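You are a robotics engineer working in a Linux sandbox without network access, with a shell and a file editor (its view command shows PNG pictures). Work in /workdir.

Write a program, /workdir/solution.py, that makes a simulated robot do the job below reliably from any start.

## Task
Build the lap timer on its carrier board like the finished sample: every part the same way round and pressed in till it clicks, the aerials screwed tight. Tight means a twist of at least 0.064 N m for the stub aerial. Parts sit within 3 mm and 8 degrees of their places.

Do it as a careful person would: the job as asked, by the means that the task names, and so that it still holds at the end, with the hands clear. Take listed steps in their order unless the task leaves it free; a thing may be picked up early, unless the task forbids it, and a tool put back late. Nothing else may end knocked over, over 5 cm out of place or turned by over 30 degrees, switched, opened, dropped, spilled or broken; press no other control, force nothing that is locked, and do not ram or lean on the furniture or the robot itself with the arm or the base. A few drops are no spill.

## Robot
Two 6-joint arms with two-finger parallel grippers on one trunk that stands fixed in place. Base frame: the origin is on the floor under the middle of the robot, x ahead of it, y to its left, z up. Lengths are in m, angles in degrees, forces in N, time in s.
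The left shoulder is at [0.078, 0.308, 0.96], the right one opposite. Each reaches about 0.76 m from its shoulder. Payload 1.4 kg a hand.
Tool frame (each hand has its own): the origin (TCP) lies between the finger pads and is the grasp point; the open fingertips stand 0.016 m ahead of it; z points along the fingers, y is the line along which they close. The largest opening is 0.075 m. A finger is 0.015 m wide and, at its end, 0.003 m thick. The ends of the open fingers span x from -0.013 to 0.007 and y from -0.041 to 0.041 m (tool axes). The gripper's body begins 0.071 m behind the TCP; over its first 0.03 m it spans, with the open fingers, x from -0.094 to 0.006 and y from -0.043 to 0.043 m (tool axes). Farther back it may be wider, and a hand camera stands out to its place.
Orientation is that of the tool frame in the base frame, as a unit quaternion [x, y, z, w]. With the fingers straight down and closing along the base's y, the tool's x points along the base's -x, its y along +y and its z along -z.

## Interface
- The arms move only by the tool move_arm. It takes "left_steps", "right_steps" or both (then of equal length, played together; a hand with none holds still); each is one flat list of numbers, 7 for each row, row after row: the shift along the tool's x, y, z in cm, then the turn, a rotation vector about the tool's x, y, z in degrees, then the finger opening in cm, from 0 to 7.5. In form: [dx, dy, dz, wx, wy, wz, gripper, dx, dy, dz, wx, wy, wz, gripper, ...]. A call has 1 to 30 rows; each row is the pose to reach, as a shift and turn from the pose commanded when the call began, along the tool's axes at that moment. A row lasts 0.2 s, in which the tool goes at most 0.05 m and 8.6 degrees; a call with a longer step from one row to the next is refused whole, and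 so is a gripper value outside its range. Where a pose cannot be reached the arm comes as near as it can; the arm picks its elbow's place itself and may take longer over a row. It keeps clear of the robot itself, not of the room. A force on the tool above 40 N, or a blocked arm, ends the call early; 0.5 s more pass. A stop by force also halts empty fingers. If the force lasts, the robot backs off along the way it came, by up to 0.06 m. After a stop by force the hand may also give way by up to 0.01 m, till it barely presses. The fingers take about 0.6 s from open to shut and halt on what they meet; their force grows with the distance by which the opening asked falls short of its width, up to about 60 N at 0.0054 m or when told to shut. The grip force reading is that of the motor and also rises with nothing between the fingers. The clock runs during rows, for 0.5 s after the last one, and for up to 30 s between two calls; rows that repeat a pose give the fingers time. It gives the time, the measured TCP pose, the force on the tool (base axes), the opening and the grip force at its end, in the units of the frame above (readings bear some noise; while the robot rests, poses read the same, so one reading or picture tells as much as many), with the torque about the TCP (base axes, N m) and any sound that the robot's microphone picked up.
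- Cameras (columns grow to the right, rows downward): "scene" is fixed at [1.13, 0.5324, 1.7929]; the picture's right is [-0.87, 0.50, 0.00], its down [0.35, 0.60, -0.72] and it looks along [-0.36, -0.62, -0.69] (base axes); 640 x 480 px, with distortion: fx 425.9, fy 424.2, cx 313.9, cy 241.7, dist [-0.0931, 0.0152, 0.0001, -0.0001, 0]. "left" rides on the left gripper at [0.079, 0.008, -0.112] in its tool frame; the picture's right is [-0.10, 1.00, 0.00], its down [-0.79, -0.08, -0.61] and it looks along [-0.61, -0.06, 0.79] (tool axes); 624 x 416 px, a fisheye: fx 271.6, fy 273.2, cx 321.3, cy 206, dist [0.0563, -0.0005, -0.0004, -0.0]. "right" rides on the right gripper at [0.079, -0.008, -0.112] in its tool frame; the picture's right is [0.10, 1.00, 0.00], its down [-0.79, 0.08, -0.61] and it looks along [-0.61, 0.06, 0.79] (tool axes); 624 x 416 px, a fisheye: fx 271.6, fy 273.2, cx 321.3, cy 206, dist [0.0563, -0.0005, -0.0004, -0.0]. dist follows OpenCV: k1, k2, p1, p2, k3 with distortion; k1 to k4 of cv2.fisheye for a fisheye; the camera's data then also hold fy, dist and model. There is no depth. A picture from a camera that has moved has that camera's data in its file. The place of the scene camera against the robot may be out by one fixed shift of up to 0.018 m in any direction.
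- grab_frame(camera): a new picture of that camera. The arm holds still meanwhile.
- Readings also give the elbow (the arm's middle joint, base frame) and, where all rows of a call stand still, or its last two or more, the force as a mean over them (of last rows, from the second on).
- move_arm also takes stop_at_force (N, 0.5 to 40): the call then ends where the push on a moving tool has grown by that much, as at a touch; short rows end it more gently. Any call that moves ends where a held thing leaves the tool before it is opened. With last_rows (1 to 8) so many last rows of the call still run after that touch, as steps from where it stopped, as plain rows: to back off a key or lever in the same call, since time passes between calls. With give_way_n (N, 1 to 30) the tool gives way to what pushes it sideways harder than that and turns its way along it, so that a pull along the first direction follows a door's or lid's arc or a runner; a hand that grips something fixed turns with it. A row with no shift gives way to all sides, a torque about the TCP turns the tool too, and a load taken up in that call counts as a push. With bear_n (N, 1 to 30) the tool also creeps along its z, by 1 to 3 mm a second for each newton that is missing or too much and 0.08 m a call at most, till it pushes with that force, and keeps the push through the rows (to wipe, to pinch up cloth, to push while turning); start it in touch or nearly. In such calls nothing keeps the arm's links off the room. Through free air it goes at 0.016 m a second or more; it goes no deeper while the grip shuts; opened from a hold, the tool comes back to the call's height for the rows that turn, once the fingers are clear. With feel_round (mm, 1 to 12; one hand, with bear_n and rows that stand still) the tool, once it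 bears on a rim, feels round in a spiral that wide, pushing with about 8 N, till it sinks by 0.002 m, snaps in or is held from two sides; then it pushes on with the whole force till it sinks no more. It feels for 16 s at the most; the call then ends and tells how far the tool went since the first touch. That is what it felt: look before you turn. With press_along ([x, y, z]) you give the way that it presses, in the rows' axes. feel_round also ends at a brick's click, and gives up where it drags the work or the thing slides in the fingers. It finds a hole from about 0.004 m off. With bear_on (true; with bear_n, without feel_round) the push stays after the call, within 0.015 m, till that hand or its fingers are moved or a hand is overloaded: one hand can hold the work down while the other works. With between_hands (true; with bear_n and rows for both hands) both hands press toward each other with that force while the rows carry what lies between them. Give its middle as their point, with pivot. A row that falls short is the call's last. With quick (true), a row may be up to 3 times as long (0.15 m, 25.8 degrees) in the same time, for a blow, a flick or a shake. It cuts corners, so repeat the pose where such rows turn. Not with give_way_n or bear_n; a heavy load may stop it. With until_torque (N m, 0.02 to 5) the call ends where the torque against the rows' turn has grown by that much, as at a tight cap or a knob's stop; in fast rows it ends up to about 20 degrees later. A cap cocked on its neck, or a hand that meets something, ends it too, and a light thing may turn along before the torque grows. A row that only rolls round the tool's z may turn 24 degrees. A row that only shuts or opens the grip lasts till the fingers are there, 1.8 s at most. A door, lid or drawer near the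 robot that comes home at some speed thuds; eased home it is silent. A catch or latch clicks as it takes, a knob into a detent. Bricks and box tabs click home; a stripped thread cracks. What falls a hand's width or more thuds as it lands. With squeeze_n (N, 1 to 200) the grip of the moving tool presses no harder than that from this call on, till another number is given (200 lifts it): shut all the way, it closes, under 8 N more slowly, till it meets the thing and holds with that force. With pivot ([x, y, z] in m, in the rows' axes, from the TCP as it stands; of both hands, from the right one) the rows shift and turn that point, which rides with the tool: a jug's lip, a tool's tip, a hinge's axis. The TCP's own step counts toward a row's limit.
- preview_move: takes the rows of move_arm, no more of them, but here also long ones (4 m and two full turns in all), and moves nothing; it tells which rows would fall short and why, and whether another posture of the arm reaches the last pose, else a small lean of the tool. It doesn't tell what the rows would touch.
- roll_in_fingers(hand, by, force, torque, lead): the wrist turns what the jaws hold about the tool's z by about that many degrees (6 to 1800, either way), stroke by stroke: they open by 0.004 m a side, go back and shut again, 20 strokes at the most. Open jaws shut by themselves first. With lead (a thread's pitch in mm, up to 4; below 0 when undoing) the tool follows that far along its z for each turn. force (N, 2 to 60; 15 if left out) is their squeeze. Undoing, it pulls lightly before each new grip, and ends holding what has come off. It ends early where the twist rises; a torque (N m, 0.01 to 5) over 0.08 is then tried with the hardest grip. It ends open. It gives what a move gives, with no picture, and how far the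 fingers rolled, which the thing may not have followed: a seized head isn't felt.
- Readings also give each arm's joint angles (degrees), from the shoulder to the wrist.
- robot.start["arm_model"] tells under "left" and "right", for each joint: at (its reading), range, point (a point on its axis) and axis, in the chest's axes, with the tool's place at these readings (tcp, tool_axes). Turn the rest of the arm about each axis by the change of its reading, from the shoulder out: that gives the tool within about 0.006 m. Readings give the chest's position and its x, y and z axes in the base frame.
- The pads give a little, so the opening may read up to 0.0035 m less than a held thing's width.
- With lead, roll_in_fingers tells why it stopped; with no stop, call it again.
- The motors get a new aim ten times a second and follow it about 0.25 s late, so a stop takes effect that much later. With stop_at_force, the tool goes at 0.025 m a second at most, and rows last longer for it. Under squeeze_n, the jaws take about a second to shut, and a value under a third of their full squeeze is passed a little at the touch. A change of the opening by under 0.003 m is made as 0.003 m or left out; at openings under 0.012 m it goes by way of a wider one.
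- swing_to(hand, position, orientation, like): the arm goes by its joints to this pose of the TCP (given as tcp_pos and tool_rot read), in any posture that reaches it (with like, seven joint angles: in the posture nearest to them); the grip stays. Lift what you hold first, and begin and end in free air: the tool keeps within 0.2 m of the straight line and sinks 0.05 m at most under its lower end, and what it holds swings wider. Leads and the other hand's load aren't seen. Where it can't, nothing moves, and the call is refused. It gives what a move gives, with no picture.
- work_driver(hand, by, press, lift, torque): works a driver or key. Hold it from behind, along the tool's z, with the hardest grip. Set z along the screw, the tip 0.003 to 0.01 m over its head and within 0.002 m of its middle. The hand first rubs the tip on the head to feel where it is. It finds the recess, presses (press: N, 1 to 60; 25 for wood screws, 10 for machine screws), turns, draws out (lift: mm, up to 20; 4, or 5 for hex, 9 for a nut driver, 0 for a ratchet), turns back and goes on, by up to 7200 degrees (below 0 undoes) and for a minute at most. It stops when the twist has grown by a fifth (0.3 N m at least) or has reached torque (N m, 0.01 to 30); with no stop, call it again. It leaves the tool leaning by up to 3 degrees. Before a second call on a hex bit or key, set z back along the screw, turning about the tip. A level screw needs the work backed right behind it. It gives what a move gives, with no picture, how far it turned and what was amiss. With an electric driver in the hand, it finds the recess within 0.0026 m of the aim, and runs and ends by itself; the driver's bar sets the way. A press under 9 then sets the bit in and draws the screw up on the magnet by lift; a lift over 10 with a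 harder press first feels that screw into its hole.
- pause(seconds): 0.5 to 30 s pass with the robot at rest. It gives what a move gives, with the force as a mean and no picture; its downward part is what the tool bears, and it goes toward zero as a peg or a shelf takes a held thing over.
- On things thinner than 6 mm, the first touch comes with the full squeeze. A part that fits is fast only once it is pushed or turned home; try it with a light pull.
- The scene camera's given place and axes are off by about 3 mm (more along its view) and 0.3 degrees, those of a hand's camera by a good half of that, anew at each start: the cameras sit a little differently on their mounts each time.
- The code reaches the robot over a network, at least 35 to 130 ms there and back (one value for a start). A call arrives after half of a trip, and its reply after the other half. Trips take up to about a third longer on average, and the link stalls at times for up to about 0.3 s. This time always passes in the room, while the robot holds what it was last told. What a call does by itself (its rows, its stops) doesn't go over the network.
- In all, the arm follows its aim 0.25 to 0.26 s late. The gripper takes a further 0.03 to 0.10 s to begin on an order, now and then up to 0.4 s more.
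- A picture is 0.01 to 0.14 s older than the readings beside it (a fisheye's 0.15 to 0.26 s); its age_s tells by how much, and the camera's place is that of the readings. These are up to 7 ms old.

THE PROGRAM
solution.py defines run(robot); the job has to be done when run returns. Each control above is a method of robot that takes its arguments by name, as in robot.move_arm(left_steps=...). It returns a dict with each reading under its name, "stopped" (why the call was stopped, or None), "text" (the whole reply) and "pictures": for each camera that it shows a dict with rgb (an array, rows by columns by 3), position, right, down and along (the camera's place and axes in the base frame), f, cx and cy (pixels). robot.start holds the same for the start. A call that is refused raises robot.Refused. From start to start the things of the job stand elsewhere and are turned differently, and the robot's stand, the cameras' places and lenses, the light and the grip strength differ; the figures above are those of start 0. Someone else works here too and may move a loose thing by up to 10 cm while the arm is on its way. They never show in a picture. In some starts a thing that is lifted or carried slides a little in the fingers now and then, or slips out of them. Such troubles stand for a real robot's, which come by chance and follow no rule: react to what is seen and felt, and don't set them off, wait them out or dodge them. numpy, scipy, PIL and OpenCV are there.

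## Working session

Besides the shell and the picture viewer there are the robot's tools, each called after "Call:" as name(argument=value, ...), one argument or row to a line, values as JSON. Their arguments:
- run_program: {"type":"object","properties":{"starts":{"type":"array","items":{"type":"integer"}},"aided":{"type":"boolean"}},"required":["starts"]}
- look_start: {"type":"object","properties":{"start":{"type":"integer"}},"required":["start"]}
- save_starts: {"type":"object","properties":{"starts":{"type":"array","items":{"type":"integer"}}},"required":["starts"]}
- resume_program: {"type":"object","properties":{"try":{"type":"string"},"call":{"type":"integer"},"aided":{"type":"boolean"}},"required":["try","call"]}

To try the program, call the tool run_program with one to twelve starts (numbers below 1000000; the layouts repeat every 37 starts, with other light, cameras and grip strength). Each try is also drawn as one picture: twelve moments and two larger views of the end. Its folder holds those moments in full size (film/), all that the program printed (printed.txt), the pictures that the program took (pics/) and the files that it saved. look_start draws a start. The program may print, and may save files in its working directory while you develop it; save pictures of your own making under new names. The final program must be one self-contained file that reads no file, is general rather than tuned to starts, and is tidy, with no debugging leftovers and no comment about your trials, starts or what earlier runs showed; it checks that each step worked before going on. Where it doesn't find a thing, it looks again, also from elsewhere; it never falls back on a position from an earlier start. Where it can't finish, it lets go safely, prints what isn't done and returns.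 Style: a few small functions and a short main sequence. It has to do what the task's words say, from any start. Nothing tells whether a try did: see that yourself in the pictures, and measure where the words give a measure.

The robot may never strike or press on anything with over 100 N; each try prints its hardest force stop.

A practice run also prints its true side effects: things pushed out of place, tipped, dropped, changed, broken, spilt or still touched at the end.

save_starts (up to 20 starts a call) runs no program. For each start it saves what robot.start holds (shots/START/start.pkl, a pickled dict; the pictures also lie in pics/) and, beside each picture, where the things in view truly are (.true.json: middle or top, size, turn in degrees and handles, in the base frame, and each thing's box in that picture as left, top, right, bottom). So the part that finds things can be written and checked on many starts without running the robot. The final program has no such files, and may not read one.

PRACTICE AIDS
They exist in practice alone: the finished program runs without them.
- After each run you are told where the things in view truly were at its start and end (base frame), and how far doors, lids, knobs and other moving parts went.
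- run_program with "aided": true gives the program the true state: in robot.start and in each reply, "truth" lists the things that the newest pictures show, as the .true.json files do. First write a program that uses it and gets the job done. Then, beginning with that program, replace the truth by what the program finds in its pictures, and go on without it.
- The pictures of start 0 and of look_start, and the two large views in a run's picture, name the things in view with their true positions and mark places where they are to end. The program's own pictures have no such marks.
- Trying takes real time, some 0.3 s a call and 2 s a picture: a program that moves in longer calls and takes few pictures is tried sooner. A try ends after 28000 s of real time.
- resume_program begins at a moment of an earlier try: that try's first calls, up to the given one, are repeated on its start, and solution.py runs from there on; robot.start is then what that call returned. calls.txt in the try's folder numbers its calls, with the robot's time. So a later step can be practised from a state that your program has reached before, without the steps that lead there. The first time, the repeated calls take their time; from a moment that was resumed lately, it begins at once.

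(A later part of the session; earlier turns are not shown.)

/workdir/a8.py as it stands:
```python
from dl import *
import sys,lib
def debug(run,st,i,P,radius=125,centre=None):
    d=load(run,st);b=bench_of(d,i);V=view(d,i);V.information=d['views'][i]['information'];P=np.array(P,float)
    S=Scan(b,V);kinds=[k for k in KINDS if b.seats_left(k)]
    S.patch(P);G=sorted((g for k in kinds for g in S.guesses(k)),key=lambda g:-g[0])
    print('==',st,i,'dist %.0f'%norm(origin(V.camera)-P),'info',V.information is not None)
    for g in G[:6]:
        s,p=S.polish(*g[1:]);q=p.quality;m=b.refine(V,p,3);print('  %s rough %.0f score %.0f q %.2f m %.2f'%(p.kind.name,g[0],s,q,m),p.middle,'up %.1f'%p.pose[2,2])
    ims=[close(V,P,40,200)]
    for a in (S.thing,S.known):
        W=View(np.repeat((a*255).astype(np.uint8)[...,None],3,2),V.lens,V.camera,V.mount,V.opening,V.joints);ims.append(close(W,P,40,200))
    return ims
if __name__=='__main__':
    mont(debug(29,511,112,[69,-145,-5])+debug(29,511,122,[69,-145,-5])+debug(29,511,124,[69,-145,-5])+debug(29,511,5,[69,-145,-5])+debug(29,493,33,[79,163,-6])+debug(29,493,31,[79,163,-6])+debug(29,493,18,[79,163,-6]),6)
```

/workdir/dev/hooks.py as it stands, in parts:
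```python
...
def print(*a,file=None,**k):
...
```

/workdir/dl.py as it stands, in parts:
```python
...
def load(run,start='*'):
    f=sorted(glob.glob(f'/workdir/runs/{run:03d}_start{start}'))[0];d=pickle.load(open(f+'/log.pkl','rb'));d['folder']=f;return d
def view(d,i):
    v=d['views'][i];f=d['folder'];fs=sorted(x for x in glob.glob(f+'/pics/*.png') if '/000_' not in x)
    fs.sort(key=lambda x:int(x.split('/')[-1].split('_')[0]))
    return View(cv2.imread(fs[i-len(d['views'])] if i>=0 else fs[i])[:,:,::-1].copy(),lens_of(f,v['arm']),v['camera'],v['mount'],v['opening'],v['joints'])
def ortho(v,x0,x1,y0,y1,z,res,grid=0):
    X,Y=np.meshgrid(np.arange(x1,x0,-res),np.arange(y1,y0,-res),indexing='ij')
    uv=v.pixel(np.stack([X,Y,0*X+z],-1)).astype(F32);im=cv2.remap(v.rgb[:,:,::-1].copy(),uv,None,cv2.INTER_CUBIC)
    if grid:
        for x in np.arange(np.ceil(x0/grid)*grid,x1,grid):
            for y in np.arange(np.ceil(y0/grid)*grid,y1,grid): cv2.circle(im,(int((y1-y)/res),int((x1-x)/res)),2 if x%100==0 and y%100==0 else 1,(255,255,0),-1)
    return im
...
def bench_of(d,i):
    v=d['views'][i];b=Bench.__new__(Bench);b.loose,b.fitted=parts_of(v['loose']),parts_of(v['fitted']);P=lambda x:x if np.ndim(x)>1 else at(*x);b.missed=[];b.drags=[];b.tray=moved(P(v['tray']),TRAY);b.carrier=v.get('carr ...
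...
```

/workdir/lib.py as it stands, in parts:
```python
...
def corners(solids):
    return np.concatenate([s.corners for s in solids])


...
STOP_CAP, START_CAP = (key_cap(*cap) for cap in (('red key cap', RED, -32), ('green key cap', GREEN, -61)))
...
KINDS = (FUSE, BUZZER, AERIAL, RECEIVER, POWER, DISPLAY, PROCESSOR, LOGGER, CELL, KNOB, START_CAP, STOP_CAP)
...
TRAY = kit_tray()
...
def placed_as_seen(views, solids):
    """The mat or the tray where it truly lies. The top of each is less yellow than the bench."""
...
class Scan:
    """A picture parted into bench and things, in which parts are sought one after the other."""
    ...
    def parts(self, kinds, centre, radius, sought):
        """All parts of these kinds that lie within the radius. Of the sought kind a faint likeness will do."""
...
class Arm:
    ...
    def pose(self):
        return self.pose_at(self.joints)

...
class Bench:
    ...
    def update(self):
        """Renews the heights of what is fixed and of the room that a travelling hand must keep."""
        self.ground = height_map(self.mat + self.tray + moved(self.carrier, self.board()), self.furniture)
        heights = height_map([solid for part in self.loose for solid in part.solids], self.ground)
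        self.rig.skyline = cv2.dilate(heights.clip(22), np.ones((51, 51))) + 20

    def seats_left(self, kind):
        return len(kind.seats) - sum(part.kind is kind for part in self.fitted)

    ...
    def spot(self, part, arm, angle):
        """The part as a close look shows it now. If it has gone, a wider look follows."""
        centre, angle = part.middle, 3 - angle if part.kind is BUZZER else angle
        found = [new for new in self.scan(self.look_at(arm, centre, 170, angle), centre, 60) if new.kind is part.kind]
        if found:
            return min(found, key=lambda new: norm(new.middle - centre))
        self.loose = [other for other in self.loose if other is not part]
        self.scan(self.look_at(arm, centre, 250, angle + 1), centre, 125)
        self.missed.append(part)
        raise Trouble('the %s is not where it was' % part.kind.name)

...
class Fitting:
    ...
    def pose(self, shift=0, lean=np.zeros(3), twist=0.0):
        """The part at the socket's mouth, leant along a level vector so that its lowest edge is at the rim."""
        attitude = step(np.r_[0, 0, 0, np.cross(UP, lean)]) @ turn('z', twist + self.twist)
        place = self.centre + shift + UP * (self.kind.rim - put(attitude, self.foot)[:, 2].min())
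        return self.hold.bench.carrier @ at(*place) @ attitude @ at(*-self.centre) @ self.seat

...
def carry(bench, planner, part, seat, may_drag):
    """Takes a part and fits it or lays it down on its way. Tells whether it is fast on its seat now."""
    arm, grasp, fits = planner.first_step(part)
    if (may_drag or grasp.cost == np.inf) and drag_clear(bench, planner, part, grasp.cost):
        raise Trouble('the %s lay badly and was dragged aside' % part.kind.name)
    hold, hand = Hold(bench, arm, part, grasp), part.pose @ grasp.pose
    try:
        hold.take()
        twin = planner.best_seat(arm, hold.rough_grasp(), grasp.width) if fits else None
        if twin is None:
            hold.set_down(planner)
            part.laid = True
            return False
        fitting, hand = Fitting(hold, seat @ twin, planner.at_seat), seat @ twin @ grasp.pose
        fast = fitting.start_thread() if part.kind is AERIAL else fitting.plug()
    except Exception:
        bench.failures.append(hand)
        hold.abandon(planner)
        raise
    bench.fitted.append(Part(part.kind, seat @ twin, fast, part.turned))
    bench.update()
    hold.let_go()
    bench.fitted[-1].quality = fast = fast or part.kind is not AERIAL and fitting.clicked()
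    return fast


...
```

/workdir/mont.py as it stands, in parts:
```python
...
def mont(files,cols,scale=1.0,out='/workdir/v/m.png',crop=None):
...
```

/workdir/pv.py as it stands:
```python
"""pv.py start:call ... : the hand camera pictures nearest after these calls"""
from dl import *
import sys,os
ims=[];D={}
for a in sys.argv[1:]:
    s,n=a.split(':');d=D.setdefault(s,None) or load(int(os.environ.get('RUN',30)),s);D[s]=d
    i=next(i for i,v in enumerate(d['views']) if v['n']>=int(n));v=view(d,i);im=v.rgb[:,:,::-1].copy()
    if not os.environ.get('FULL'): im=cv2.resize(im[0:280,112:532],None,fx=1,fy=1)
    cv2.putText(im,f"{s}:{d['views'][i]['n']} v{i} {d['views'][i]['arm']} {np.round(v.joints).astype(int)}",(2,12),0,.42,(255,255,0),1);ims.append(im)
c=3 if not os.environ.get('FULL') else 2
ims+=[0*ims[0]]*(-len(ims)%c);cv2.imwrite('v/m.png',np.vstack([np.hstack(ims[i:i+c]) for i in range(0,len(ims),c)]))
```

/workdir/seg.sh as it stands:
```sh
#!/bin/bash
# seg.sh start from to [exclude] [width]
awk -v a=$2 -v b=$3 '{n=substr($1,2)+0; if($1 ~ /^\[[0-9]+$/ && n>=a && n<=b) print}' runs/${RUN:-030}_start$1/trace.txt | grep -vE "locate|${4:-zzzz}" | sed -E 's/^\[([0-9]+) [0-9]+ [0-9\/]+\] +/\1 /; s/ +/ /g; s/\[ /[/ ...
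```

View /workdir/v/m.png

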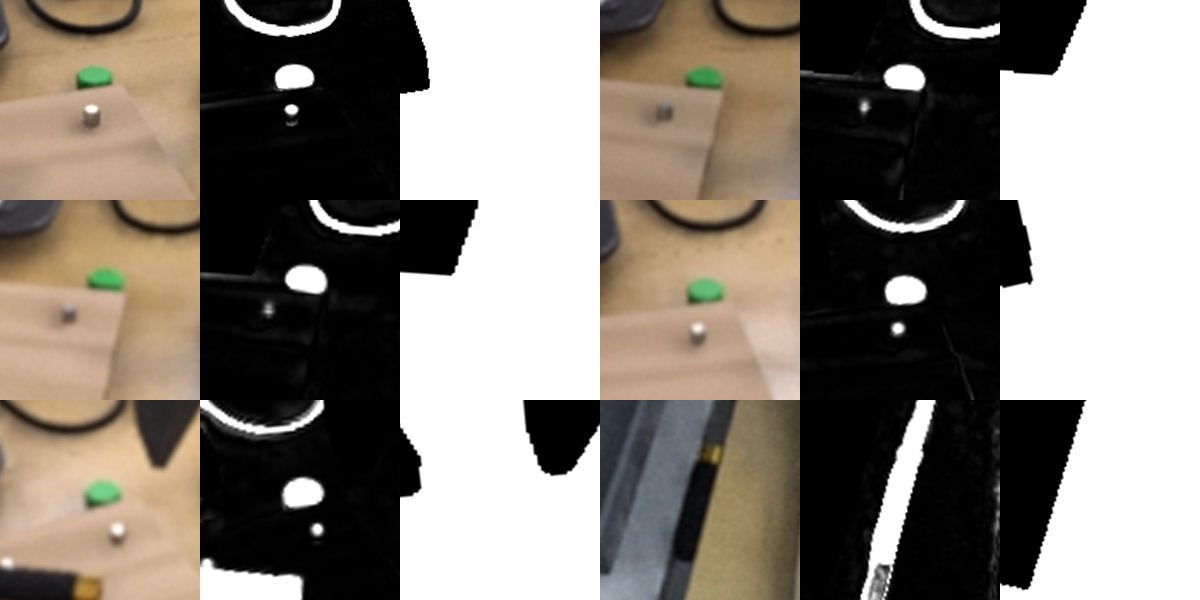

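```bash
cd /workdir; export OMP_NUM_THREADS=1 OPENBLAS_NUM_THREADS=1; for s in 719 727 728 725 718 734 737; do echo "== $s"; grep -E "TROUBLE|SEARCH|BLOCKER" runs/034_start$s/trace.txt | sed -e 's/ [0-9]* [0-9]*\/[0-9]*\]/]/' | cut -c1-70 | awk '{printf "%s; ", $0} END {print ""}' | sed -e 's/TROUBLE the//g; s/lay badly and was dragged aside/DRAG/g; s/is not where it was/GONE/g; s/  */ /g'; done; echo; for s in 715 719 727 728 725 718 734 737 720 738 723; do echo "== $s knob"; n=$(grep "INSTALL menu knob" runs/034_start$s/trace.txt | head -1 | sed 's/^\[\([0-9]*\).*/\1/'); RUN=034 ./seg.sh $s $n $((n+80)) "lower|scan|INSTALL|goal|taken|SEARCH|TROUBLE the stub|END|RESULT| AT |^[0-9]* AT" 110 | head -32; done
```

```text
== 719
[53] fuse DRAG ; [699] SEARCH stub aerial 0; [1199] cell does not lie as it did ; [1203] cell GONE ; [1212] hand did not get down to the cell ; [1216] cell GONE ; [1227] cell DRAG ; [1236] hand did not get down to the cell ; [1238] cell cannot be reached where it lies ; [1242] cell GONE ; [1251] hand did not get down to the cell ; [1255] cell GONE ; [1266] cell DRAG ; 
== 727
[42] SEARCH fuse 0; [51] fuse GONE ; [71] fuse has shifted in the fingers ; [1078] SEARCH display 0; [1269] cell GONE ; 
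== 728
[340] hand does not hold the stub aerial squarely ; [352] stub aerial does not come up ; [354] BLOCKER stub aerial [34.2 28.2 10.5] yaw 176 tilt 92 q0.46 17.4; [926] BLOCKER menu knob [ 1.4 23.1 9.7] yaw -170 tilt 90 q0.52 44.54; [931] menu knob GONE ; [1004] video receiver does not get down to its seat ; [1051] video receiver cannot go in as it is held ; [1233] display did not go into its socket ; [1388] cell DRAG ; [1392] cell GONE ; 
== 725
[584] hand did not get down to the stub aerial ; [587] left arm was stopped on its way ; [591] stub aerial GONE ; [647] left arm was stopped on its way ; [1052] BLOCKER green key cap [ -6.8 122.4 -5.9] yaw 18 tilt 180 q0.5; [1062] green key cap DRAG ; 
== 718
[175] buzzer did not go into its socket ; [1188] processor DRAG ; [1192] processor GONE ; [1192] SEARCH processor 2; [1198] processor GONE ; [1198] SEARCH processor 3; [1204] processor GONE ; [1204] SEARCH processor 4; 
== 734
[483] BLOCKER menu knob [-14.1 153.7 -2.9] yaw 9 tilt 26 q0.30 51.44; [493] hand does not hold the menu knob squarely ; [1099] power module did not go into its socket ; 
== 737
[150] fuse DRAG ; [162] fuse DRAG ; [173] fuse DRAG ; [185] fuse DRAG ; [781] stub aerial DRAG ; [791] hand does not hold the stub aerial squarely ; [795] stub aerial GONE ; [803] stub aerial does not lie as it did ; [813] stub aerial DRAG ; [817] stub aerial GONE ; [827] stub aerial DRAG ; [831] stub aerial GONE ; [841] stub aerial DRAG ; [845] stub aerial GONE ; [845] SEARCH stub aerial 10; [894] TROUBLE no loose stub aerial was found ; [1334] SEARCH stub aerial 1; [1345] stub aerial GONE ; [1355] stub aerial DRAG ; [1359] stub aerial GONE ; [1359] SEARCH stub aerial 4; 

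== 715 knob
1404 take menu knob [-168.7 78.7 -3.4] yaw -20 tilt 0 q0.46 right p25 y55 l0 cost 2.6
1411 FREE True 6.4
1419 ON [-1. -2.8 6.2 7.4 -5. 0.1] raw [0.8 -0.2 4.8 6.8 -4.4 0.3] slip [-0.5 0.7 1.4 0.4 -1.5 0.1] m0.63 want
1423 HOOKED [1.1 1.6] [0.5 0.7] [-1.5 -1.2 7. -0.3 0.8 -0.2] lean 10 elbow 58
1424 PUSH 21 False [3.4 1. 9.4 0.5 -0.8 -0.1]
1425 SITS False [4.8 9.1 0.3]
1427 FREE True 7.0
1433 ON [-2.6 0.5 8.2 -5.7 4.1 0.3] raw [-1.6 1.9 7. -6.1 4.5 0.4] slip [0.2 0.6 0.7 0.7 -3.2 -0.1] m0.72 want
1437 HOOKED [-1.1 -1.6] [1.3 1.9] [2.3 1.8 7.4 -0.1 -0.2 -0.5] lean 6 elbow 63
1438 PUSH 21 False [3.1 2.3 8.6 0.7 -0.8 -0.2]
1439 SITS False [4.2 8.4 0.8]
1441 FREE True 7.2
1447 ON [1.5 -1.7 8.4 8.4 -5.6 0.2] raw [2.1 -0.9 8. 8.5 -5.7 0.2] slip [0.3 0.6 0.7 1.1 -3.5 -0.1] m0.64 want
1451 HOOKED [1.1 1.6] [2.2 3.1] [1.3 1.4 7.4 -0.1 0.1 -0.4] lean 10 elbow 64
1452 PUSH 21 False [1.9 1.3 7.7 0.6 -0.7 -0.2]
1453 SITS False [3.8 8.2 0.7]
1455 FREE True 6.3
1461 ON [-2.8 0.6 8.2 -5.3 3.7 0.2] raw [-1.8 2.1 6.9 -5.2 3.8 0.2] slip [0.3 0.8 0.8 1.6 -3.9 -0.2] m0.73 wan
1465 HOOKED [-1.1 -1.6] [-0.4 -0.6] [0.8 -1.4 7.2 0.1 -0.3 -0.5] lean 6 elbow 67
1466 PUSH 21 False [0.9 0.3 8.2 0.2 -0.3 -0.3]
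1467 SITS False [1. 8.1 0. ]
1469 FREE True 8.7
1469 ABANDON w18.6 [-58.8 -94.8 42.2]
1471 FREE True 6.9
1477 TROUBLE the menu knob did not go into its socket 
== 719 knob
1339 take menu knob [-152.9 193.8 -3.4] yaw 17 tilt 0 q0.63 left p35 y2 l-0 cost 4.0
1346 FREE True 10.5
1354 ON [2.2 1.5 8.7 -7.6 -5.9 -0. ] raw [2.3 1.4 8.6 -7.2 -5.7 -0. ] slip [3.9 -0.1 -2.2 0. -1.5 -0. ] m0.80 
1358 HOOKED [1.1 -1.7] [0.4 -0.7] [-0.4 3.3 0.9 0.8 0. -0. ] lean 10 elbow 67
1359 <move_arm> {'heard': 'snap'}
1359 PUSH 21 True [0.1 0.8 0.5 -0. 0.2 0.3]
== 727 knob
1359 take menu knob [-129.8 126.5 -3.2] yaw 9 tilt 1 q0.41 right p41 y84 l0 cost 3.5
1367 FREE True 6.1
1375 ON [-5. -1. 7.3 7.5 -5.8 -0.1] raw [-3.9 0.5 7. 7.4 -5.2 -0.1] slip [-1.2 0.9 1.3 0.3 -0.7 -0.4] m0.54 wa
1379 HOOKED [1.3 1.5] [0.5 0.6] [-1.6 -4.5 -0.3 -0.7 0.9 -0.7] lean 10 elbow 92
1380 <move_arm> {'heard': 'snap'}
1380 PUSH 21 True [-1.3 -1.8 -0.3 -0.1 0.5 -0.3]
== 728 knob
1467 take menu knob [-158.5 -25.7 -3.4] yaw -19 tilt 0 q0.68 right p-10 y146 l0 cost 1.6
1474 FREE True 8.5
1483 ON [-3.5 -0.1 7.5 -8.5 -1.5 -0. ] raw [-3.3 -1.1 5.8 -7.1 -1.5 -0.1] slip [0.5 0.4 0.3 0.1 -3.7 0. ] m0.7
1487 HOOKED [0.4 -2. ] [0.1 -0.8] [-0.2 -2.3 -0.6 -0.7 0.1 -0.2] lean 10 elbow 46
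1488 <move_arm> {'heard': 'snap'}
1488 PUSH 21 True [0.1 0.2 -0.8 0.1 -0.3 0.2]
== 725 knob
1219 take menu knob [-165.9 226.7 -3.7] yaw -14 tilt 0 q0.93 left p20 y-14 l0 cost 1.9
1226 FREE True 11.4
1234 ON [-1.3 4.8 7.2 -7.5 -5.2 0. ] raw [0.3 2.5 5.7 -7.4 -4.9 0.1] slip [0.9 -0.3 1.3 -0.5 -0.8 0.1] m0.72 w
1238 HOOKED [1.2 -1.6] [0.5 -0.6] [-0.3 0.2 -0.7 0.5 0.6 -0.3] lean 10 elbow 57
1239 <move_arm> {'heard': 'snap'}
1239 PUSH 21 True [0.2 -0.5 0.1 0.2 -0. -0.4]
== 718 knob
1394 take menu knob [-68.9 161.1 6.1] yaw 10 tilt 0 q0.57 left p30 y-5 l-0 cost 2.7
1401 FREE True 9.9
1409 ON [-3.3 1.8 8. -7.4 -6. 0.3] raw [-1.6 -0.4 7.2 -7.2 -5.9 0.4] slip [0.9 0. 1. 0.1 -1.7 0.2] m0.67 want 
1413 HOOKED [1.2 -1.6] [0.5 -0.6] [-0.5 0.5 0.2 0.4 0.3 -0.2] lean 10 elbow 60
1414 <move_arm> {'heard': 'snap'}
1414 PUSH 21 True [1.1 0.7 1. -0.2 -0.2 0.3]
== 734 knob
1368 take menu knob [33.8 225.6 6.3] yaw -1 tilt 0 q0.38 left p35 y-16 l-0 cost 3.2
1375 FREE True 6.3
1383 ON [2.1 2. 8.5 -7.4 -5.8 0.3] raw [2.6 1.3 8.3 -6.9 -5.4 0.3] slip [1.3 0.2 -0.5 0. -2.7 -0. ] m0.80 want
1387 HOOKED [1.2 -1.6] [0.5 -0.6] [-0.9 2. -0.1 0.8 0.4 -0.1] lean 10 elbow 63
1388 <move_arm> {'heard': 'snap'}
1388 PUSH 21 True [0.1 0.6 0.5 0.1 -0.1 0.1]
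== 737 knob
1259 take menu knob [-157.5 98.8 -3.4] yaw -19 tilt 1 q0.54 right p-10 y146 l-1 cost 1.2
1266 FREE True 9.6
1275 ON [2.4 -1.4 9.2 -9. -1. 0.1] raw [2.3 -0.5 10.4 -8.1 -1.1 0.1] slip [0.2 0.3 -3.8 0.1 -2.6 0.1] m0.69 wa
1279 HOOKED [0.2 -2. ] [0.1 -0.8] [-0.9 -2.8 6.9 -0.4 0.2 0.1] lean 10 elbow 58
1280 PUSH 21 False [-1. 0.2 7.9 0.6 0.2 0.2]
1281 SITS False [1.2 8.1 1.9]
1283 FREE True 8.9
1289 ON [-2.7 -0.2 8.5 11.6 1. -0.3] raw [-2.6 -0.1 8. 13.4 0.9 -0.3] slip [1.5 0.2 -3.7 0.3 -7.3 0.1] m0.80 w
1293 HOOKED [-0.2 2. ] [0.2 -2.3] [0.1 -5.1 6.9 -0.5 0.6 -0.4] lean 10 elbow 52
1294 SITS False [4. 8.9 0.9]
1296 FREE True 9.2
1302 ON [1.9 -0. 8.6 -9.8 -0.8 -0.1] raw [1.9 0.8 9.3 -9. -0.8 -0.1] slip [3.2 -0.1 -5. 0.3 -10.8 0.1] m0.68 w
1306 HOOKED [0.2 -2. ] [0.4 -3.8] [-0. -4.2 6.6 -0.1 0.2 -0.3] lean 10 elbow 52
1307 PUSH 21 False [0.6 -1.1 7.7 0. -0.1 -0.3]
1308 SITS False [1.8 7. 1.4]
1310 FREE True 9.5
1316 ON [2.2 -1.9 8.5 -9.1 -0.6 -0.1] raw [2.2 -1.6 8.7 -8.2 -0.7 -0.1] slip [4.7 -0. -5.5 0.3 -13.8 0.1] m0.6
1320 HOOKED [0.2 -2. ] [-0.1 0.7] [-0.4 0.4 0.1 -0.6 0.3 -0.1] lean 10 elbow 49
1321 PUSH 21 False [0.7 1.4 1.5 -0. 0. -0. ]
1322 PUSH 28 False [0.2 2. -1.3 0.9 0.5 -0. ]
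1323 SITS True [2.5 -0.1 2.4]
1326 FASTEN right p-10 y-90 l0 [-1.6 0.4 18.4] 0 slack 17
1331 <move_arm> {'heard': 'snap'}
1331 PUSH 30 True [0.7 0. 2.7 0.2 0.1 -0.1]
== 720 knob
1421 take menu knob [-154.2 -18.5 -3.5] yaw -41 tilt 2 q0.59 right p-3 y109 l0 cost 1.3
1428 FREE True 9.0
1436 ON [-3.6 -3.9 7.7 -7.2 -7.2 -0. ] raw [-4.1 -3.6 6. -7.7 -7.6 -0.2] slip [-0.6 0.3 1.7 -0. -2.8 -0.1] m0.
1440 HOOKED [1.5 -1.3] [-0.6 0.5] [-1. 1.1 -1.4 0.1 0.3 -0.3] lean 10 elbow 56
1441 <move_arm> {'heard': 'snap'}
1441 PUSH 21 True [0.6 0.2 -1.4 -0.2 -0.3 0.1]
1471 TROUBLE the video receiver is not where it was 
1476 TROUBLE the video receiver is not where it was 
== 738 knob
1461 take menu knob [-107.5 4.5 -3.8] yaw 14 tilt 0 q0.59 left p25 y-16 l0 cost 2.3
1468 FREE True 8.9
1476 ON [-6.8 0.6 6.9 -8. -4.5 -0. ] raw [-5.2 -2.1 5.5 -7.6 -4.5 0. ] slip [0.5 0.3 1.8 0.2 -0.6 -0.1] m0.72 
1480 HOOKED [1. -1.7] [0.4 -0.7] [-1.6 1.5 6.9 0.5 0.7 -0.1] lean 10 elbow 58
1481 PUSH 21 False [-0.2 1. 7.3 -0.2 0.2 0.1]
1482 SITS False [2.2 5.7 0.4]
1484 FREE True 6.9
1490 ON [-5.8 1.1 7.2 -8.2 -4.7 0.2] raw [-4.1 -1.8 5.8 -8.1 -4.6 0.2] slip [0.3 0.3 2.4 0.3 -1.2 0.2] m0.73 w
1494 HOOKED [1. -1.7] [1.2 -2. ] [0.7 0.1 0.2 0.5 0.2 -0.3] lean 10 elbow 59
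1495 <move_arm> {'heard': 'snap'}
1495 PUSH 21 True [2.3 0.2 -0.3 -0.2 -0.1 0.2]
== 723 knob
1134 take menu knob [9.2 -216. -3.5] yaw -14 tilt 45 q0.33 right p21 y-3 l11 cost 16.2
1139 ABANDON w0.0 [4.6 -219.1 7.2]
1142 TROUBLE the hand does not hold the menu knob squarely 
1146 TROUBLE the menu knob is not where it was 
1154 take menu knob [-110. -81. -3.8] yaw 10 tilt 0 q0.59 right p-5 y130 l0 cost 1.6
1161 FREE True 7.8
1169 ON [-2.6 -4.1 7.8 -7.8 -7.8 -0.1] raw [-3. -3.7 6.1 -8.6 -8.5 -0.2] slip [0.8 0.4 0.8 0.1 -4.8 -0.3] m0.7
1173 HOOKED [1.5 -1.4] [-0.6 0.5] [0. -0.5 -1.2 -0.2 0.4 0.1] lean 10 elbow 41
1174 <move_arm> {'heard': 'snap'}
1174 PUSH 21 True [1.2 -0.2 -0.9 -0.5 -0.5 0.3]
```

```bash
cd /workdir; export OMP_NUM_THREADS=1 OPENBLAS_NUM_THREADS=1; grep -n "KNOB\b" -A2 src/b_models.py | cut -c1-220 | head -30; RUN=34 python pv.py 713:1430 713:1433 713:1439 713:1445 713:1452 713:1472 713:1474 713:1561 713:1565
```

```text
120:KNOB = Kind('menu knob', [rod(0, 0, 20, 0, 16, (165, 152, 140), (152, 150, 154)), rod(0, 0, 6.5, -.1, 5, BLACK)],
121-            [at(-50, -93, 8)], (20, 20, 16), 24, (9,), -1, 8, (-5, -5),
122-            guises=[[rod(0, 0, 18.6, 15, 16, (grey, grey, grey + 6))] for grey in (40, 110, 180)])  # it mirrors
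123:KINDS = (FUSE, BUZZER, AERIAL, RECEIVER, POWER, DISPLAY, PROCESSOR, LOGGER, CELL, KNOB, START_CAP, STOP_CAP)
124-
125-
```

View /workdir/v/m.png

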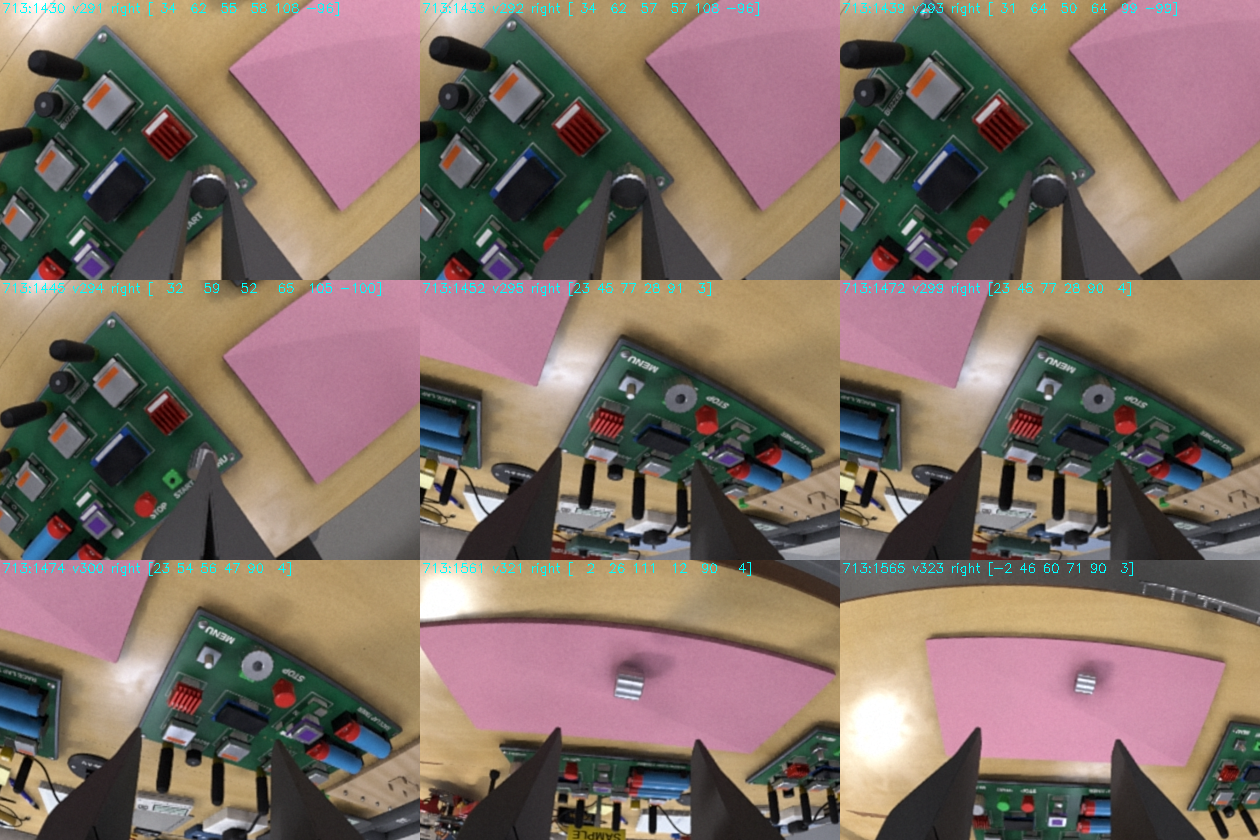

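```bash
cd /workdir; export OMP_NUM_THREADS=1 OPENBLAS_NUM_THREADS=1; cat > y1.py <<'E'
from a8 import *
ims=[]
for i,P in((321,[-110,-284,4]),(322,[-110,-284,4]),(323,[-110,-284,4]),(343,[-110,-284,4]),(317,[-107,-286,3]),(308,[-103,-372,3]),(324,[-110,-284,4])): ims+=debug(34,713,i,P)[:2]
mont(ims,6)
E
timeout 100 python y1.py; grep -n "def likeness" -A32 src/c_vision.py
```

```text
== 713 321 dist 168 info False
  menu knob rough 58 score 61 q 0.32 m 0.71 [-108.84 -284.03    2.46] up 1.0
  menu knob rough 46 score 63 q 0.44 m 0.51 [-106.98 -284.43    4.14] up 0.0
  menu knob rough 45 score 64 q 0.44 m 0.52 [-106.99 -284.75    4.12] up 0.0
  green key cap rough 13 score 19 q 0.19 m 0.13 [ -99.94 -283.65    1.76] up -0.0
  green key cap rough 13 score 19 q 0.19 m 0.14 [ -99.94 -283.68    1.76] up 0.0
  green key cap rough 13 score 17 q 0.18 m 0.16 [ -96.53 -283.78   -0.03] up 1.0
== 713 322 dist 249 info False
  menu knob rough 91 score 94 q 0.54 m 0.68 [-106.02 -285.87    2.46] up 1.0
  menu knob rough 64 score 86 q 0.56 m 0.47 [-106.45 -286.02    4.13] up 0.0
  menu knob rough 62 score 84 q 0.60 m 0.46 [-106.38 -286.15    4.14] up 0.0
  green key cap rough 17 score 18 q 0.20 m 0.18 [-103.53 -285.03   -0.01] up 1.0
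  green key cap rough 14 score 19 q 0.19 m 0.13 [-104.18 -285.11    1.74] up 0.0
  green key cap rough 14 score 19 q 0.19 m 0.12 [-104.32 -285.09    1.75] up -0.0
== 713 323 dist 240 info False
  menu knob rough 83 score 86 q 0.48 m 0.64 [-105.83 -284.74    2.47] up 1.0
  menu knob rough 61 score 85 q 0.54 m 0.49 [-106.19 -284.99    4.13] up 0.0
  menu knob rough 58 score 82 q 0.51 m 0.50 [-106.28 -284.97    4.15] up -0.0
  green key cap rough 15 score 18 q 0.17 m 0.16 [-103.61 -283.2    -0.02] up 1.0
  green key cap rough 14 score 19 q 0.20 m 0.09 [-103.76 -283.09    1.75] up 0.0
  green key cap rough 14 score 19 q 0.20 m 0.08 [-103.88 -283.08    1.75] up -0.0
== 713 343 dist 244 info False
  menu knob rough 72 score 76 q 0.39 m 0.66 [-106.4  -285.34    2.48] up 1.0
  menu knob rough 54 score 74 q 0.42 m 0.58 [-108.52 -285.58    4.18] up 0.0
  menu knob rough 52 score 73 q 0.44 m 0.57 [-106.57 -286.3     4.14] up 0.0
  green key cap rough 12 score 18 q 0.18 m 0.11 [-102.47 -281.66    1.75] up 0.0
  green key cap rough 12 score 18 q 0.18 m 0.12 [-102.43 -281.49    1.75] up -0.0
  green key cap rough 12 score 17 q 0.18 m 0.09 [-102.72 -282.06    1.75] up 0.0
== 713 317 dist 172 info False
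  menu knob rough 82 score 85 q 0.45 m 0.62 [-106.06 -283.79    2.45] up 1.0
  menu knob rough 58 score 78 q 0.48 m 0.54 [-105.73 -284.91    4.07] up 0.0
  menu knob rough 56 score 75 q 0.46 m 0.55 [-105.73 -284.67    4.08] up -0.0
  green key cap rough 15 score 16 q 0.17 m 0.14 [-102.06 -282.91   -0.04] up 1.0
  green key cap rough 14 score 20 q 0.20 m 0.09 [-103.   -281.58    1.74] up 0.0
  green key cap rough 14 score 20 q 0.20 m 0.07 [-103.04 -281.55    1.75] up -0.0
== 713 308 dist 173 info False
  menu knob rough 67 score 71 q 0.37 m 0.69 [-102.87 -371.43    2.53] up 1.0
  menu knob rough 55 score 72 q 0.45 m 0.62 [-100.54 -372.3     4.2 ] up 0.0
  menu knob rough 52 score 70 q 0.44 m 0.59 [-100.64 -372.24    4.18] up -0.0
  green key cap rough 12 score 18 q 0.20 m 0.30 [ -97.04 -374.87    1.84] up 0.0
  green key cap rough 12 score 18 q 0.20 m 0.29 [ -97.04 -374.95    1.83] up -0.0
  green key cap rough 12 score 17 q 0.17 m 0.36 [ -97.87 -375.36    1.8 ] up 0.0
== 713 324 dist 243 info False
  menu knob rough 79 score 84 q 0.46 m 0.68 [-106.06 -285.71    2.49] up 1.0
  menu knob rough 62 score 86 q 0.55 m 0.61 [-105.65 -285.11    4.18] up 0.0
  menu knob rough 60 score 83 q 0.54 m 0.61 [-105.2  -285.21    4.17] up -0.0
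  green key cap rough 14 score 16 q 0.16 m 0.27 [-101.78 -288.43    0.  ] up 1.0
  green key cap rough 13 score 18 q 0.19 m 0.28 [-103.52 -288.      1.78] up 0.0
  green key cap rough 13 score 18 q 0.19 m 0.23 [-104.19 -287.8     1.79] up -0.0
241:def likeness(view, solids, pose, scenery, reach=0):
242-    """How well the drawn body correlates with the picture where it fits best, and the pose that puts it there."""
243-    eye = inv(view.camera)
244-    window = view.lens.window(put(eye @ pose, corners(solids)), 4)
245-    bodies = [(solids, eye @ pose), (view.hand[:4], inv(view.mount))] + [(s, eye @ p) for s, p in scenery]
246-    drawing = Drawing(view.lens, bodies, window)
247-    upward = np.where(drawing.body == 0, drawing.normals @ pose[2, :3], drawing.normals[:, 2]).clip(0, 1)[:, None]
248-    drawn = tones(blur(mean4((drawing.colours * (SIDE_LIGHT + upward * np.subtract(1, SIDE_LIGHT)))[drawing.face]), 1))
249-    own = grow(np.uint8((drawing.body[drawing.face] == 0).any(2)), 3).astype(F32) * view.clear[window]
250-    wider = tuple(slice(part.start, part.stop + 2 * reach) for part in window)
251-    seen, usable = (cv2.copyMakeBorder(image, *[reach] * 4, cv2.BORDER_CONSTANT)[wider]
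252-                    for image in (tones(blur(view.rgb.astype(F32), .6)), view.clear.astype(F32)))
253-
254-    def total(image, template):
255-        return cv2.matchTemplate(usable * image, own * template, cv2.TM_CCORR).astype(float)
256-
257-    count, products, powers = total(1, 1) + 1e-3, 0, np.zeros((2, 1, 1))
258-    for a, b in zip(np.moveaxis(seen - seen.mean((0, 1)), -1, 0), np.moveaxis(drawn - drawn.mean((0, 1)), -1, 0)):
259-        sums = total(a, 1), total(1, b)
260-        products = products + total(a, b) - sums[0] * sums[1] / count
261-        powers = powers + np.array([total(a * a, 1), total(1, b * b)]) - np.square(sums) / count
262-    scores = products / np.sqrt(np.abs(powers.prod(0)) + 1) * np.minimum(count / (.7 * own.sum() + 1), 1)
263-    row, column = np.unravel_index(scores.argmax(), scores.shape)
264-    middle = put(eye @ pose, corners(solids).mean(0))
265-    shift = view.lens.ray(view.lens.pixel(middle) + [column - reach, row - reach]) * norm(middle) - middle
266-    return scores.max(), at(*view.camera[:3, :3] @ shift) @ pose
267-
268-
269-def finger_offset(view, mount):
270-    """Where the TCP is in the camera's frame, from the edges of the open fingers."""
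271-    grey, eye = blur(view.rgb.astype(F32).mean(2), .7), inv(mount)
272-    z, across, rows = np.arange(14, -37, -2.), np.arange(-9, 9.01, .1), []
273-    front, back, thick = (np.interp(-z, -FINGER[:, 0], column) for column in FINGER.T[1:])
```

View /workdir/v/m.png

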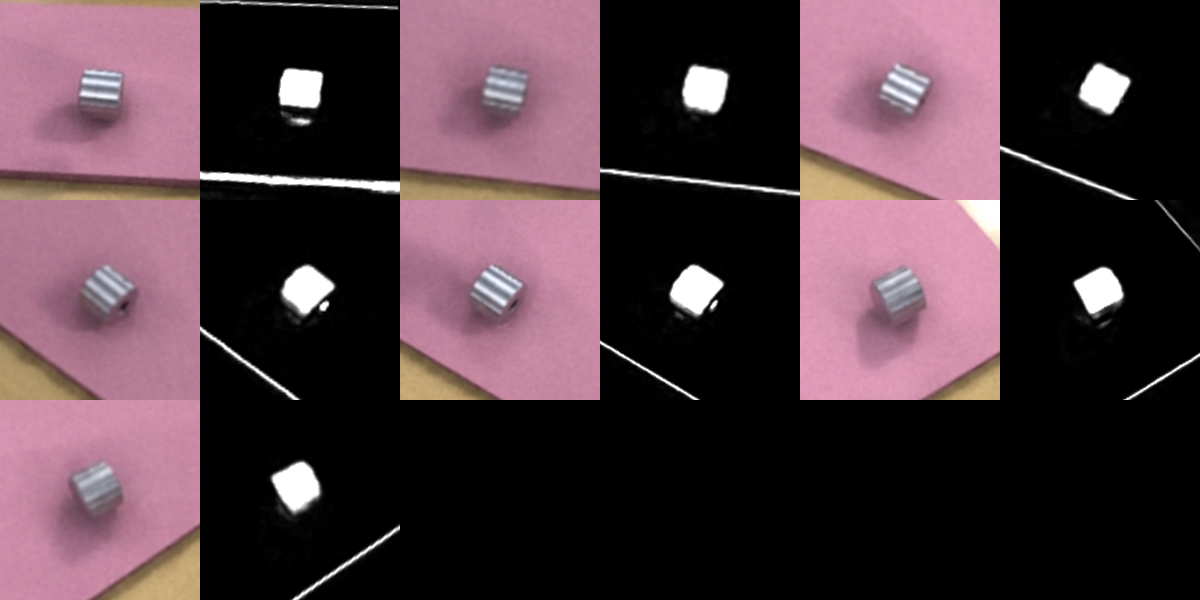

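```bash
cd /workdir; export OMP_NUM_THREADS=1 OPENBLAS_NUM_THREADS=1; for s in 713 719 723 727 728 725 720 738 718 734 715 737; do grep -v "locate\|lower" runs/034_start$s/trace.txt | grep -B2 -A3 "FREE False" | sed -E "s/^\[([0-9]+) [0-9]+ [0-9\/]+\] +/$s:\1 /; s/ +/ /g" | cut -c1-130; done; cat > y2.py <<'E'
from a8 import *
for st,ids in((713,(259,260,262,263)),(713,(331,332,333,335)),(738,(141,142,143,145)),(720,(221,222,225,226))):
    d=load(34,st);b=bench_of(d,ids[0]);V=[view(d,i) for i in ids]
    t=placed_as_seen(V,TRAY);print(st,'old',b.tray[0].corners.mean(0),'new',t[0].corners.mean(0))
    if st==713:
        for i in (257,258,259,335):
            b=bench_of(d,i);b.tray=t;b.update();v=view(d,i);v.information=d['views'][i]['information']
            print(i,[(p.kind.name,p.middle,round(p.quality,2),round(p.pose[2,2],1)) for p in Scan(b,v).parts([k for k in KINDS if b.seats_left(k)],np.array([75,160,-6.]),60,START_CAP)])
E
timeout 100 python y2.py
```

```text
713:1141 PUSH 28 False [ 1.5 -0.2 1.6 0.8 0.2 -0.9]
713:1142 AT [ 1.7 -0.4 2.3 1.2 -0.2 -1.1] raw [ 1.7 -0.3 2.4 1.7 -0.4 -1.1] slip [ 2.1 0.8 0.5 3.7 -2. -3.9] m0.54 
713:1144 FREE False 1.2
713:1147 FASTEN right p35 y-0 l0 [-7.7 0. 18.3] 0 slack 16
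713:1152 <move_arm> {'heard': 'snap'}
713:1152 PUSH 30 True [-0. -2.2 -0.6 -0.3 0. -0.2]
--
713:1288 scan v249 [ 28.8 308. 6.8] ['cell [ 22.3 303.9 6.3] yaw 100 tilt 89 q1.12']
713:1288 take cell [ 22.3 303.9 6.3] yaw 100 tilt 89 q1.12 left p9 y-80 l16 cost 10.8
713:1295 FREE False 1.6
713:1295 ABANDON w17.3 [ 18.7 305.4 21.9]
713:1298 TROUBLE the cell does not come up 
713:1300 scan v251 [ 26.9 301.9 7. ] []
728:342 scan v72 [60.4 29.2 35.3] ['stub aerial [30.8 28.7 11.1] yaw 176 tilt 92 q0.46']
728:342 take stub aerial [30.8 28.7 11.1] yaw 176 tilt 92 q0.46 left p37 y-4 l-0 cost 23.7
728:349 FREE False 1.1
728:349 ABANDON w14.1 [10.7 25.4 22.9]
728:352 TROUBLE the stub aerial does not come up 
728:354 scan v74 [-167.9 166.6 -5.3] ['stub aerial [-166.2 166.6 -5.5] yaw -43 tilt 91 q0.90']
--
728:768 AT [-2.8 1.3 3.6 0.9 0.3 -0.6] raw [-1. 0.7 3.2 0.8 0.1 -0.5] slip [ 0.7 0.3 -1.4 0.3 -0.1 -0.1] m0.94 
728:768 SITS False [3.1 3.6 0.9]
728:770 FREE False 3.6
728:777 CARRIER [-12.6 -3.3 0. 0. 0. 4.6]
728:777 AT [-6.7 3.1 4.8 4.5 11.4 -3.8] raw [-3.7 2. 3.4 4.3 10.1 -3.9] slip [ 2.1 0. -0.8 0.4 1.2 -0.3] m0.89 
728:780 ON [-2.4 0.9 2.2 2.5 7.3 0.3] raw [ 0.9 -0.3 0.9 1.8 6.2 0.4] slip [ 1.6 0.2 -3.1 0.1 2.4 -0. ] m0.92 want z5.1
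720:935 PUSH 28 False [ 4.5 4.1 10.7 1. 0.4 0.5]
720:936 AT [ 1.7 3.3 10. 1.2 0.7 1.8] raw [ 2.4 3.3 9.8 1.3 -0.5 1.8] slip [-3.3 1.6 5.3 0.1 8.2 -0.1] m0.85 
720:938 FREE False -3.9
720:941 FASTEN right p40 y5 l0 [-8.7 0. 17.5] 0 slack 18
720:946 PUSH 30 False [ 0.9 1.7 7. 0.1 -0.3 0.1]
720:951 SITS False [2.7 5.1 4.9]
715:413 AT [-4.4 0.2 3.3 0.2 -0.6 0.1] raw [-1.8 0.7 3.3 0.2 -1.3 0.1] slip [-0.7 -0.1 1.3 -0.1 1.2 0.3] m0.87 
715:413 SITS False [4.4 3.3 0.6]
715:415 FREE False 5.2
715:418 AT [ 1. 0.9 5.6 -1.8 8.2 -0.7] raw [ 3. 1.3 5.3 -1.7 7.7 -0.7] slip [-0.7 -0.2 1.1 -0.1 1.7 0.4] m0.91 
715:421 ON [-2.9 -0.6 4.1 -1.5 7.5 0.2] raw [ 1.1 0.1 3.6 -1.6 7.4 0.2] slip [-1.9 -0.2 2.6 -0.1 1.9 0.5] m0.91 want z5.1
715:425 HOOKED [-2. -0.4] [1.3 0.3] [-4.6 1.4 -0.7 -0.1 1.3 -0.1] lean 8 elbow 71
737:118 AT [ 6.2 -0.5 5.4 -1.2 -1.8 -0.2] raw [ 7. -0.5 5.3 -1.2 -2.3 -0.2] slip [ 0.9 0.3 -3.4 0.3 5.9 -0.4] m0.84 
737:118 SITS False [6.2 5.4 2.2]
737:120 FREE False 2.7
737:123 FASTEN right p55 y-0 l0 [-9.8 0. 22.4] 0 slack 13
737:129 <move_arm> {'stopped': 'stopped in row 11 (right hand): the arm was blocked (hand on something outside); the commanded pos
737:131 PUSH 30 False [ -8.7 -5.3 -14. -1.6 2. -0.2]
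713 old [-37.  232.   -6.6] new [-38.  234.   -6.6]
257 []
258 []
259 []
335 []
713 old [-37.  232.   -6.6] new [-37.  234.   -6.6]
257 []
258 []
259 []
335 []
738 old [-49.  238.   -6.6] new [-51.  237.   -6.6]
720 old [-36.  230.   -6.6] new [-38.  236.   -6.6]
```

```bash
cd /workdir; export OMP_NUM_THREADS=1 OPENBLAS_NUM_THREADS=1; cat > y2.py <<'E'
from a8 import *
d=load(34,713);ims=[]
for ids in((16,17,18),(259,260,262,263)):
    b=bench_of(d,259);V=[view(d,i) for i in ids]
    t=placed_as_seen(V,TRAY);print('old',b.tray[0].corners[::2,:2].ravel(),'\nnew',t[0].corners[::2,:2].ravel())
    for v in V:
        im=ortho(v,-160,120,120,360,-1.6,.8)
        for T,c in((t,(0,0,255)),(b.tray,(255,0,0))):
            P=T[0].corners;P=cv2.convexHull(np.c_[(360-P[:,1])/.8,(120-P[:,0])/.8].astype(np.int32));cv2.polylines(im,[P],True,c,1)
        ims.append(im)
mont(ims,4)
E
timeout 100 python y2.py
```

```text
old [  64.5  316.  -138.5  148.    44.2  316.  -118.2  148.    23.9  316.   -97.9  148.     3.6  316.   -77.6  148.   -16.7  316.   -57.3  148.   -37.   316.   -37.   148.
  -57.3  316.   -16.7  148.   -77.6  316.     3.6  148.   -97.9  316.    23.9  148.  -118.2  316.    44.2  148.    64.5  316.  -138.5  148.    44.2  316.  -118.2  148.
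   23.9  316.   -97.9  148.     3.6  316.   -77.6  148.   -16.7  316.   -57.3  148.   -37.   316.   -37.   148.   -57.3  316.   -16.7  148.   -77.6  316.     3.6  148.
  -97.9  316.    23.9  148.  -118.2  316.    44.2  148. ] 
new [  64.5  316.  -138.5  148.    44.2  316.  -118.2  148.    23.9  316.   -97.9  148.     3.6  316.   -77.6  148.   -16.7  316.   -57.3  148.   -37.   316.   -37.   148.
  -57.3  316.   -16.7  148.   -77.6  316.     3.6  148.   -97.9  316.    23.9  148.  -118.2  316.    44.2  148.    64.5  316.  -138.5  148.    44.2  316.  -118.2  148.
   23.9  316.   -97.9  148.     3.6  316.   -77.6  148.   -16.7  316.   -57.3  148.   -37.   316.   -37.   148.   -57.3  316.   -16.7  148.   -77.6  316.     3.6  148.
  -97.9  316.    23.9  148.  -118.2  316.    44.2  148. ]
old [  64.5  316.  -138.5  148.    44.2  316.  -118.2  148.    23.9  316.   -97.9  148.     3.6  316.   -77.6  148.   -16.7  316.   -57.3  148.   -37.   316.   -37.   148.
  -57.3  316.   -16.7  148.   -77.6  316.     3.6  148.   -97.9  316.    23.9  148.  -118.2  316.    44.2  148.    64.5  316.  -138.5  148.    44.2  316.  -118.2  148.
   23.9  316.   -97.9  148.     3.6  316.   -77.6  148.   -16.7  316.   -57.3  148.   -37.   316.   -37.   148.   -57.3  316.   -16.7  148.   -77.6  316.     3.6  148.
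  -97.9  316.    23.9  148.  -118.2  316.    44.2  148. ] 
new [  63.5  318.  -139.5  150.    43.2  318.  -119.2  150.    22.9  318.   -98.9  150.     2.6  318.   -78.6  150.   -17.7  318.   -58.3  150.   -38.   318.   -38.   150.
  -58.3  318.   -17.7  150.   -78.6  318.     2.6  150.   -98.9  318.    22.9  150.  -119.2  318.    43.2  150.    63.5  318.  -139.5  150.    43.2  318.  -119.2  150.
   22.9  318.   -98.9  150.     2.6  318.   -78.6  150.   -17.7  318.   -58.3  150.   -38.   318.   -38.   150.   -58.3  318.   -17.7  150.   -78.6  318.     2.6  150.
  -98.9  318.    22.9  150.  -119.2  318.    43.2  150. ]
```

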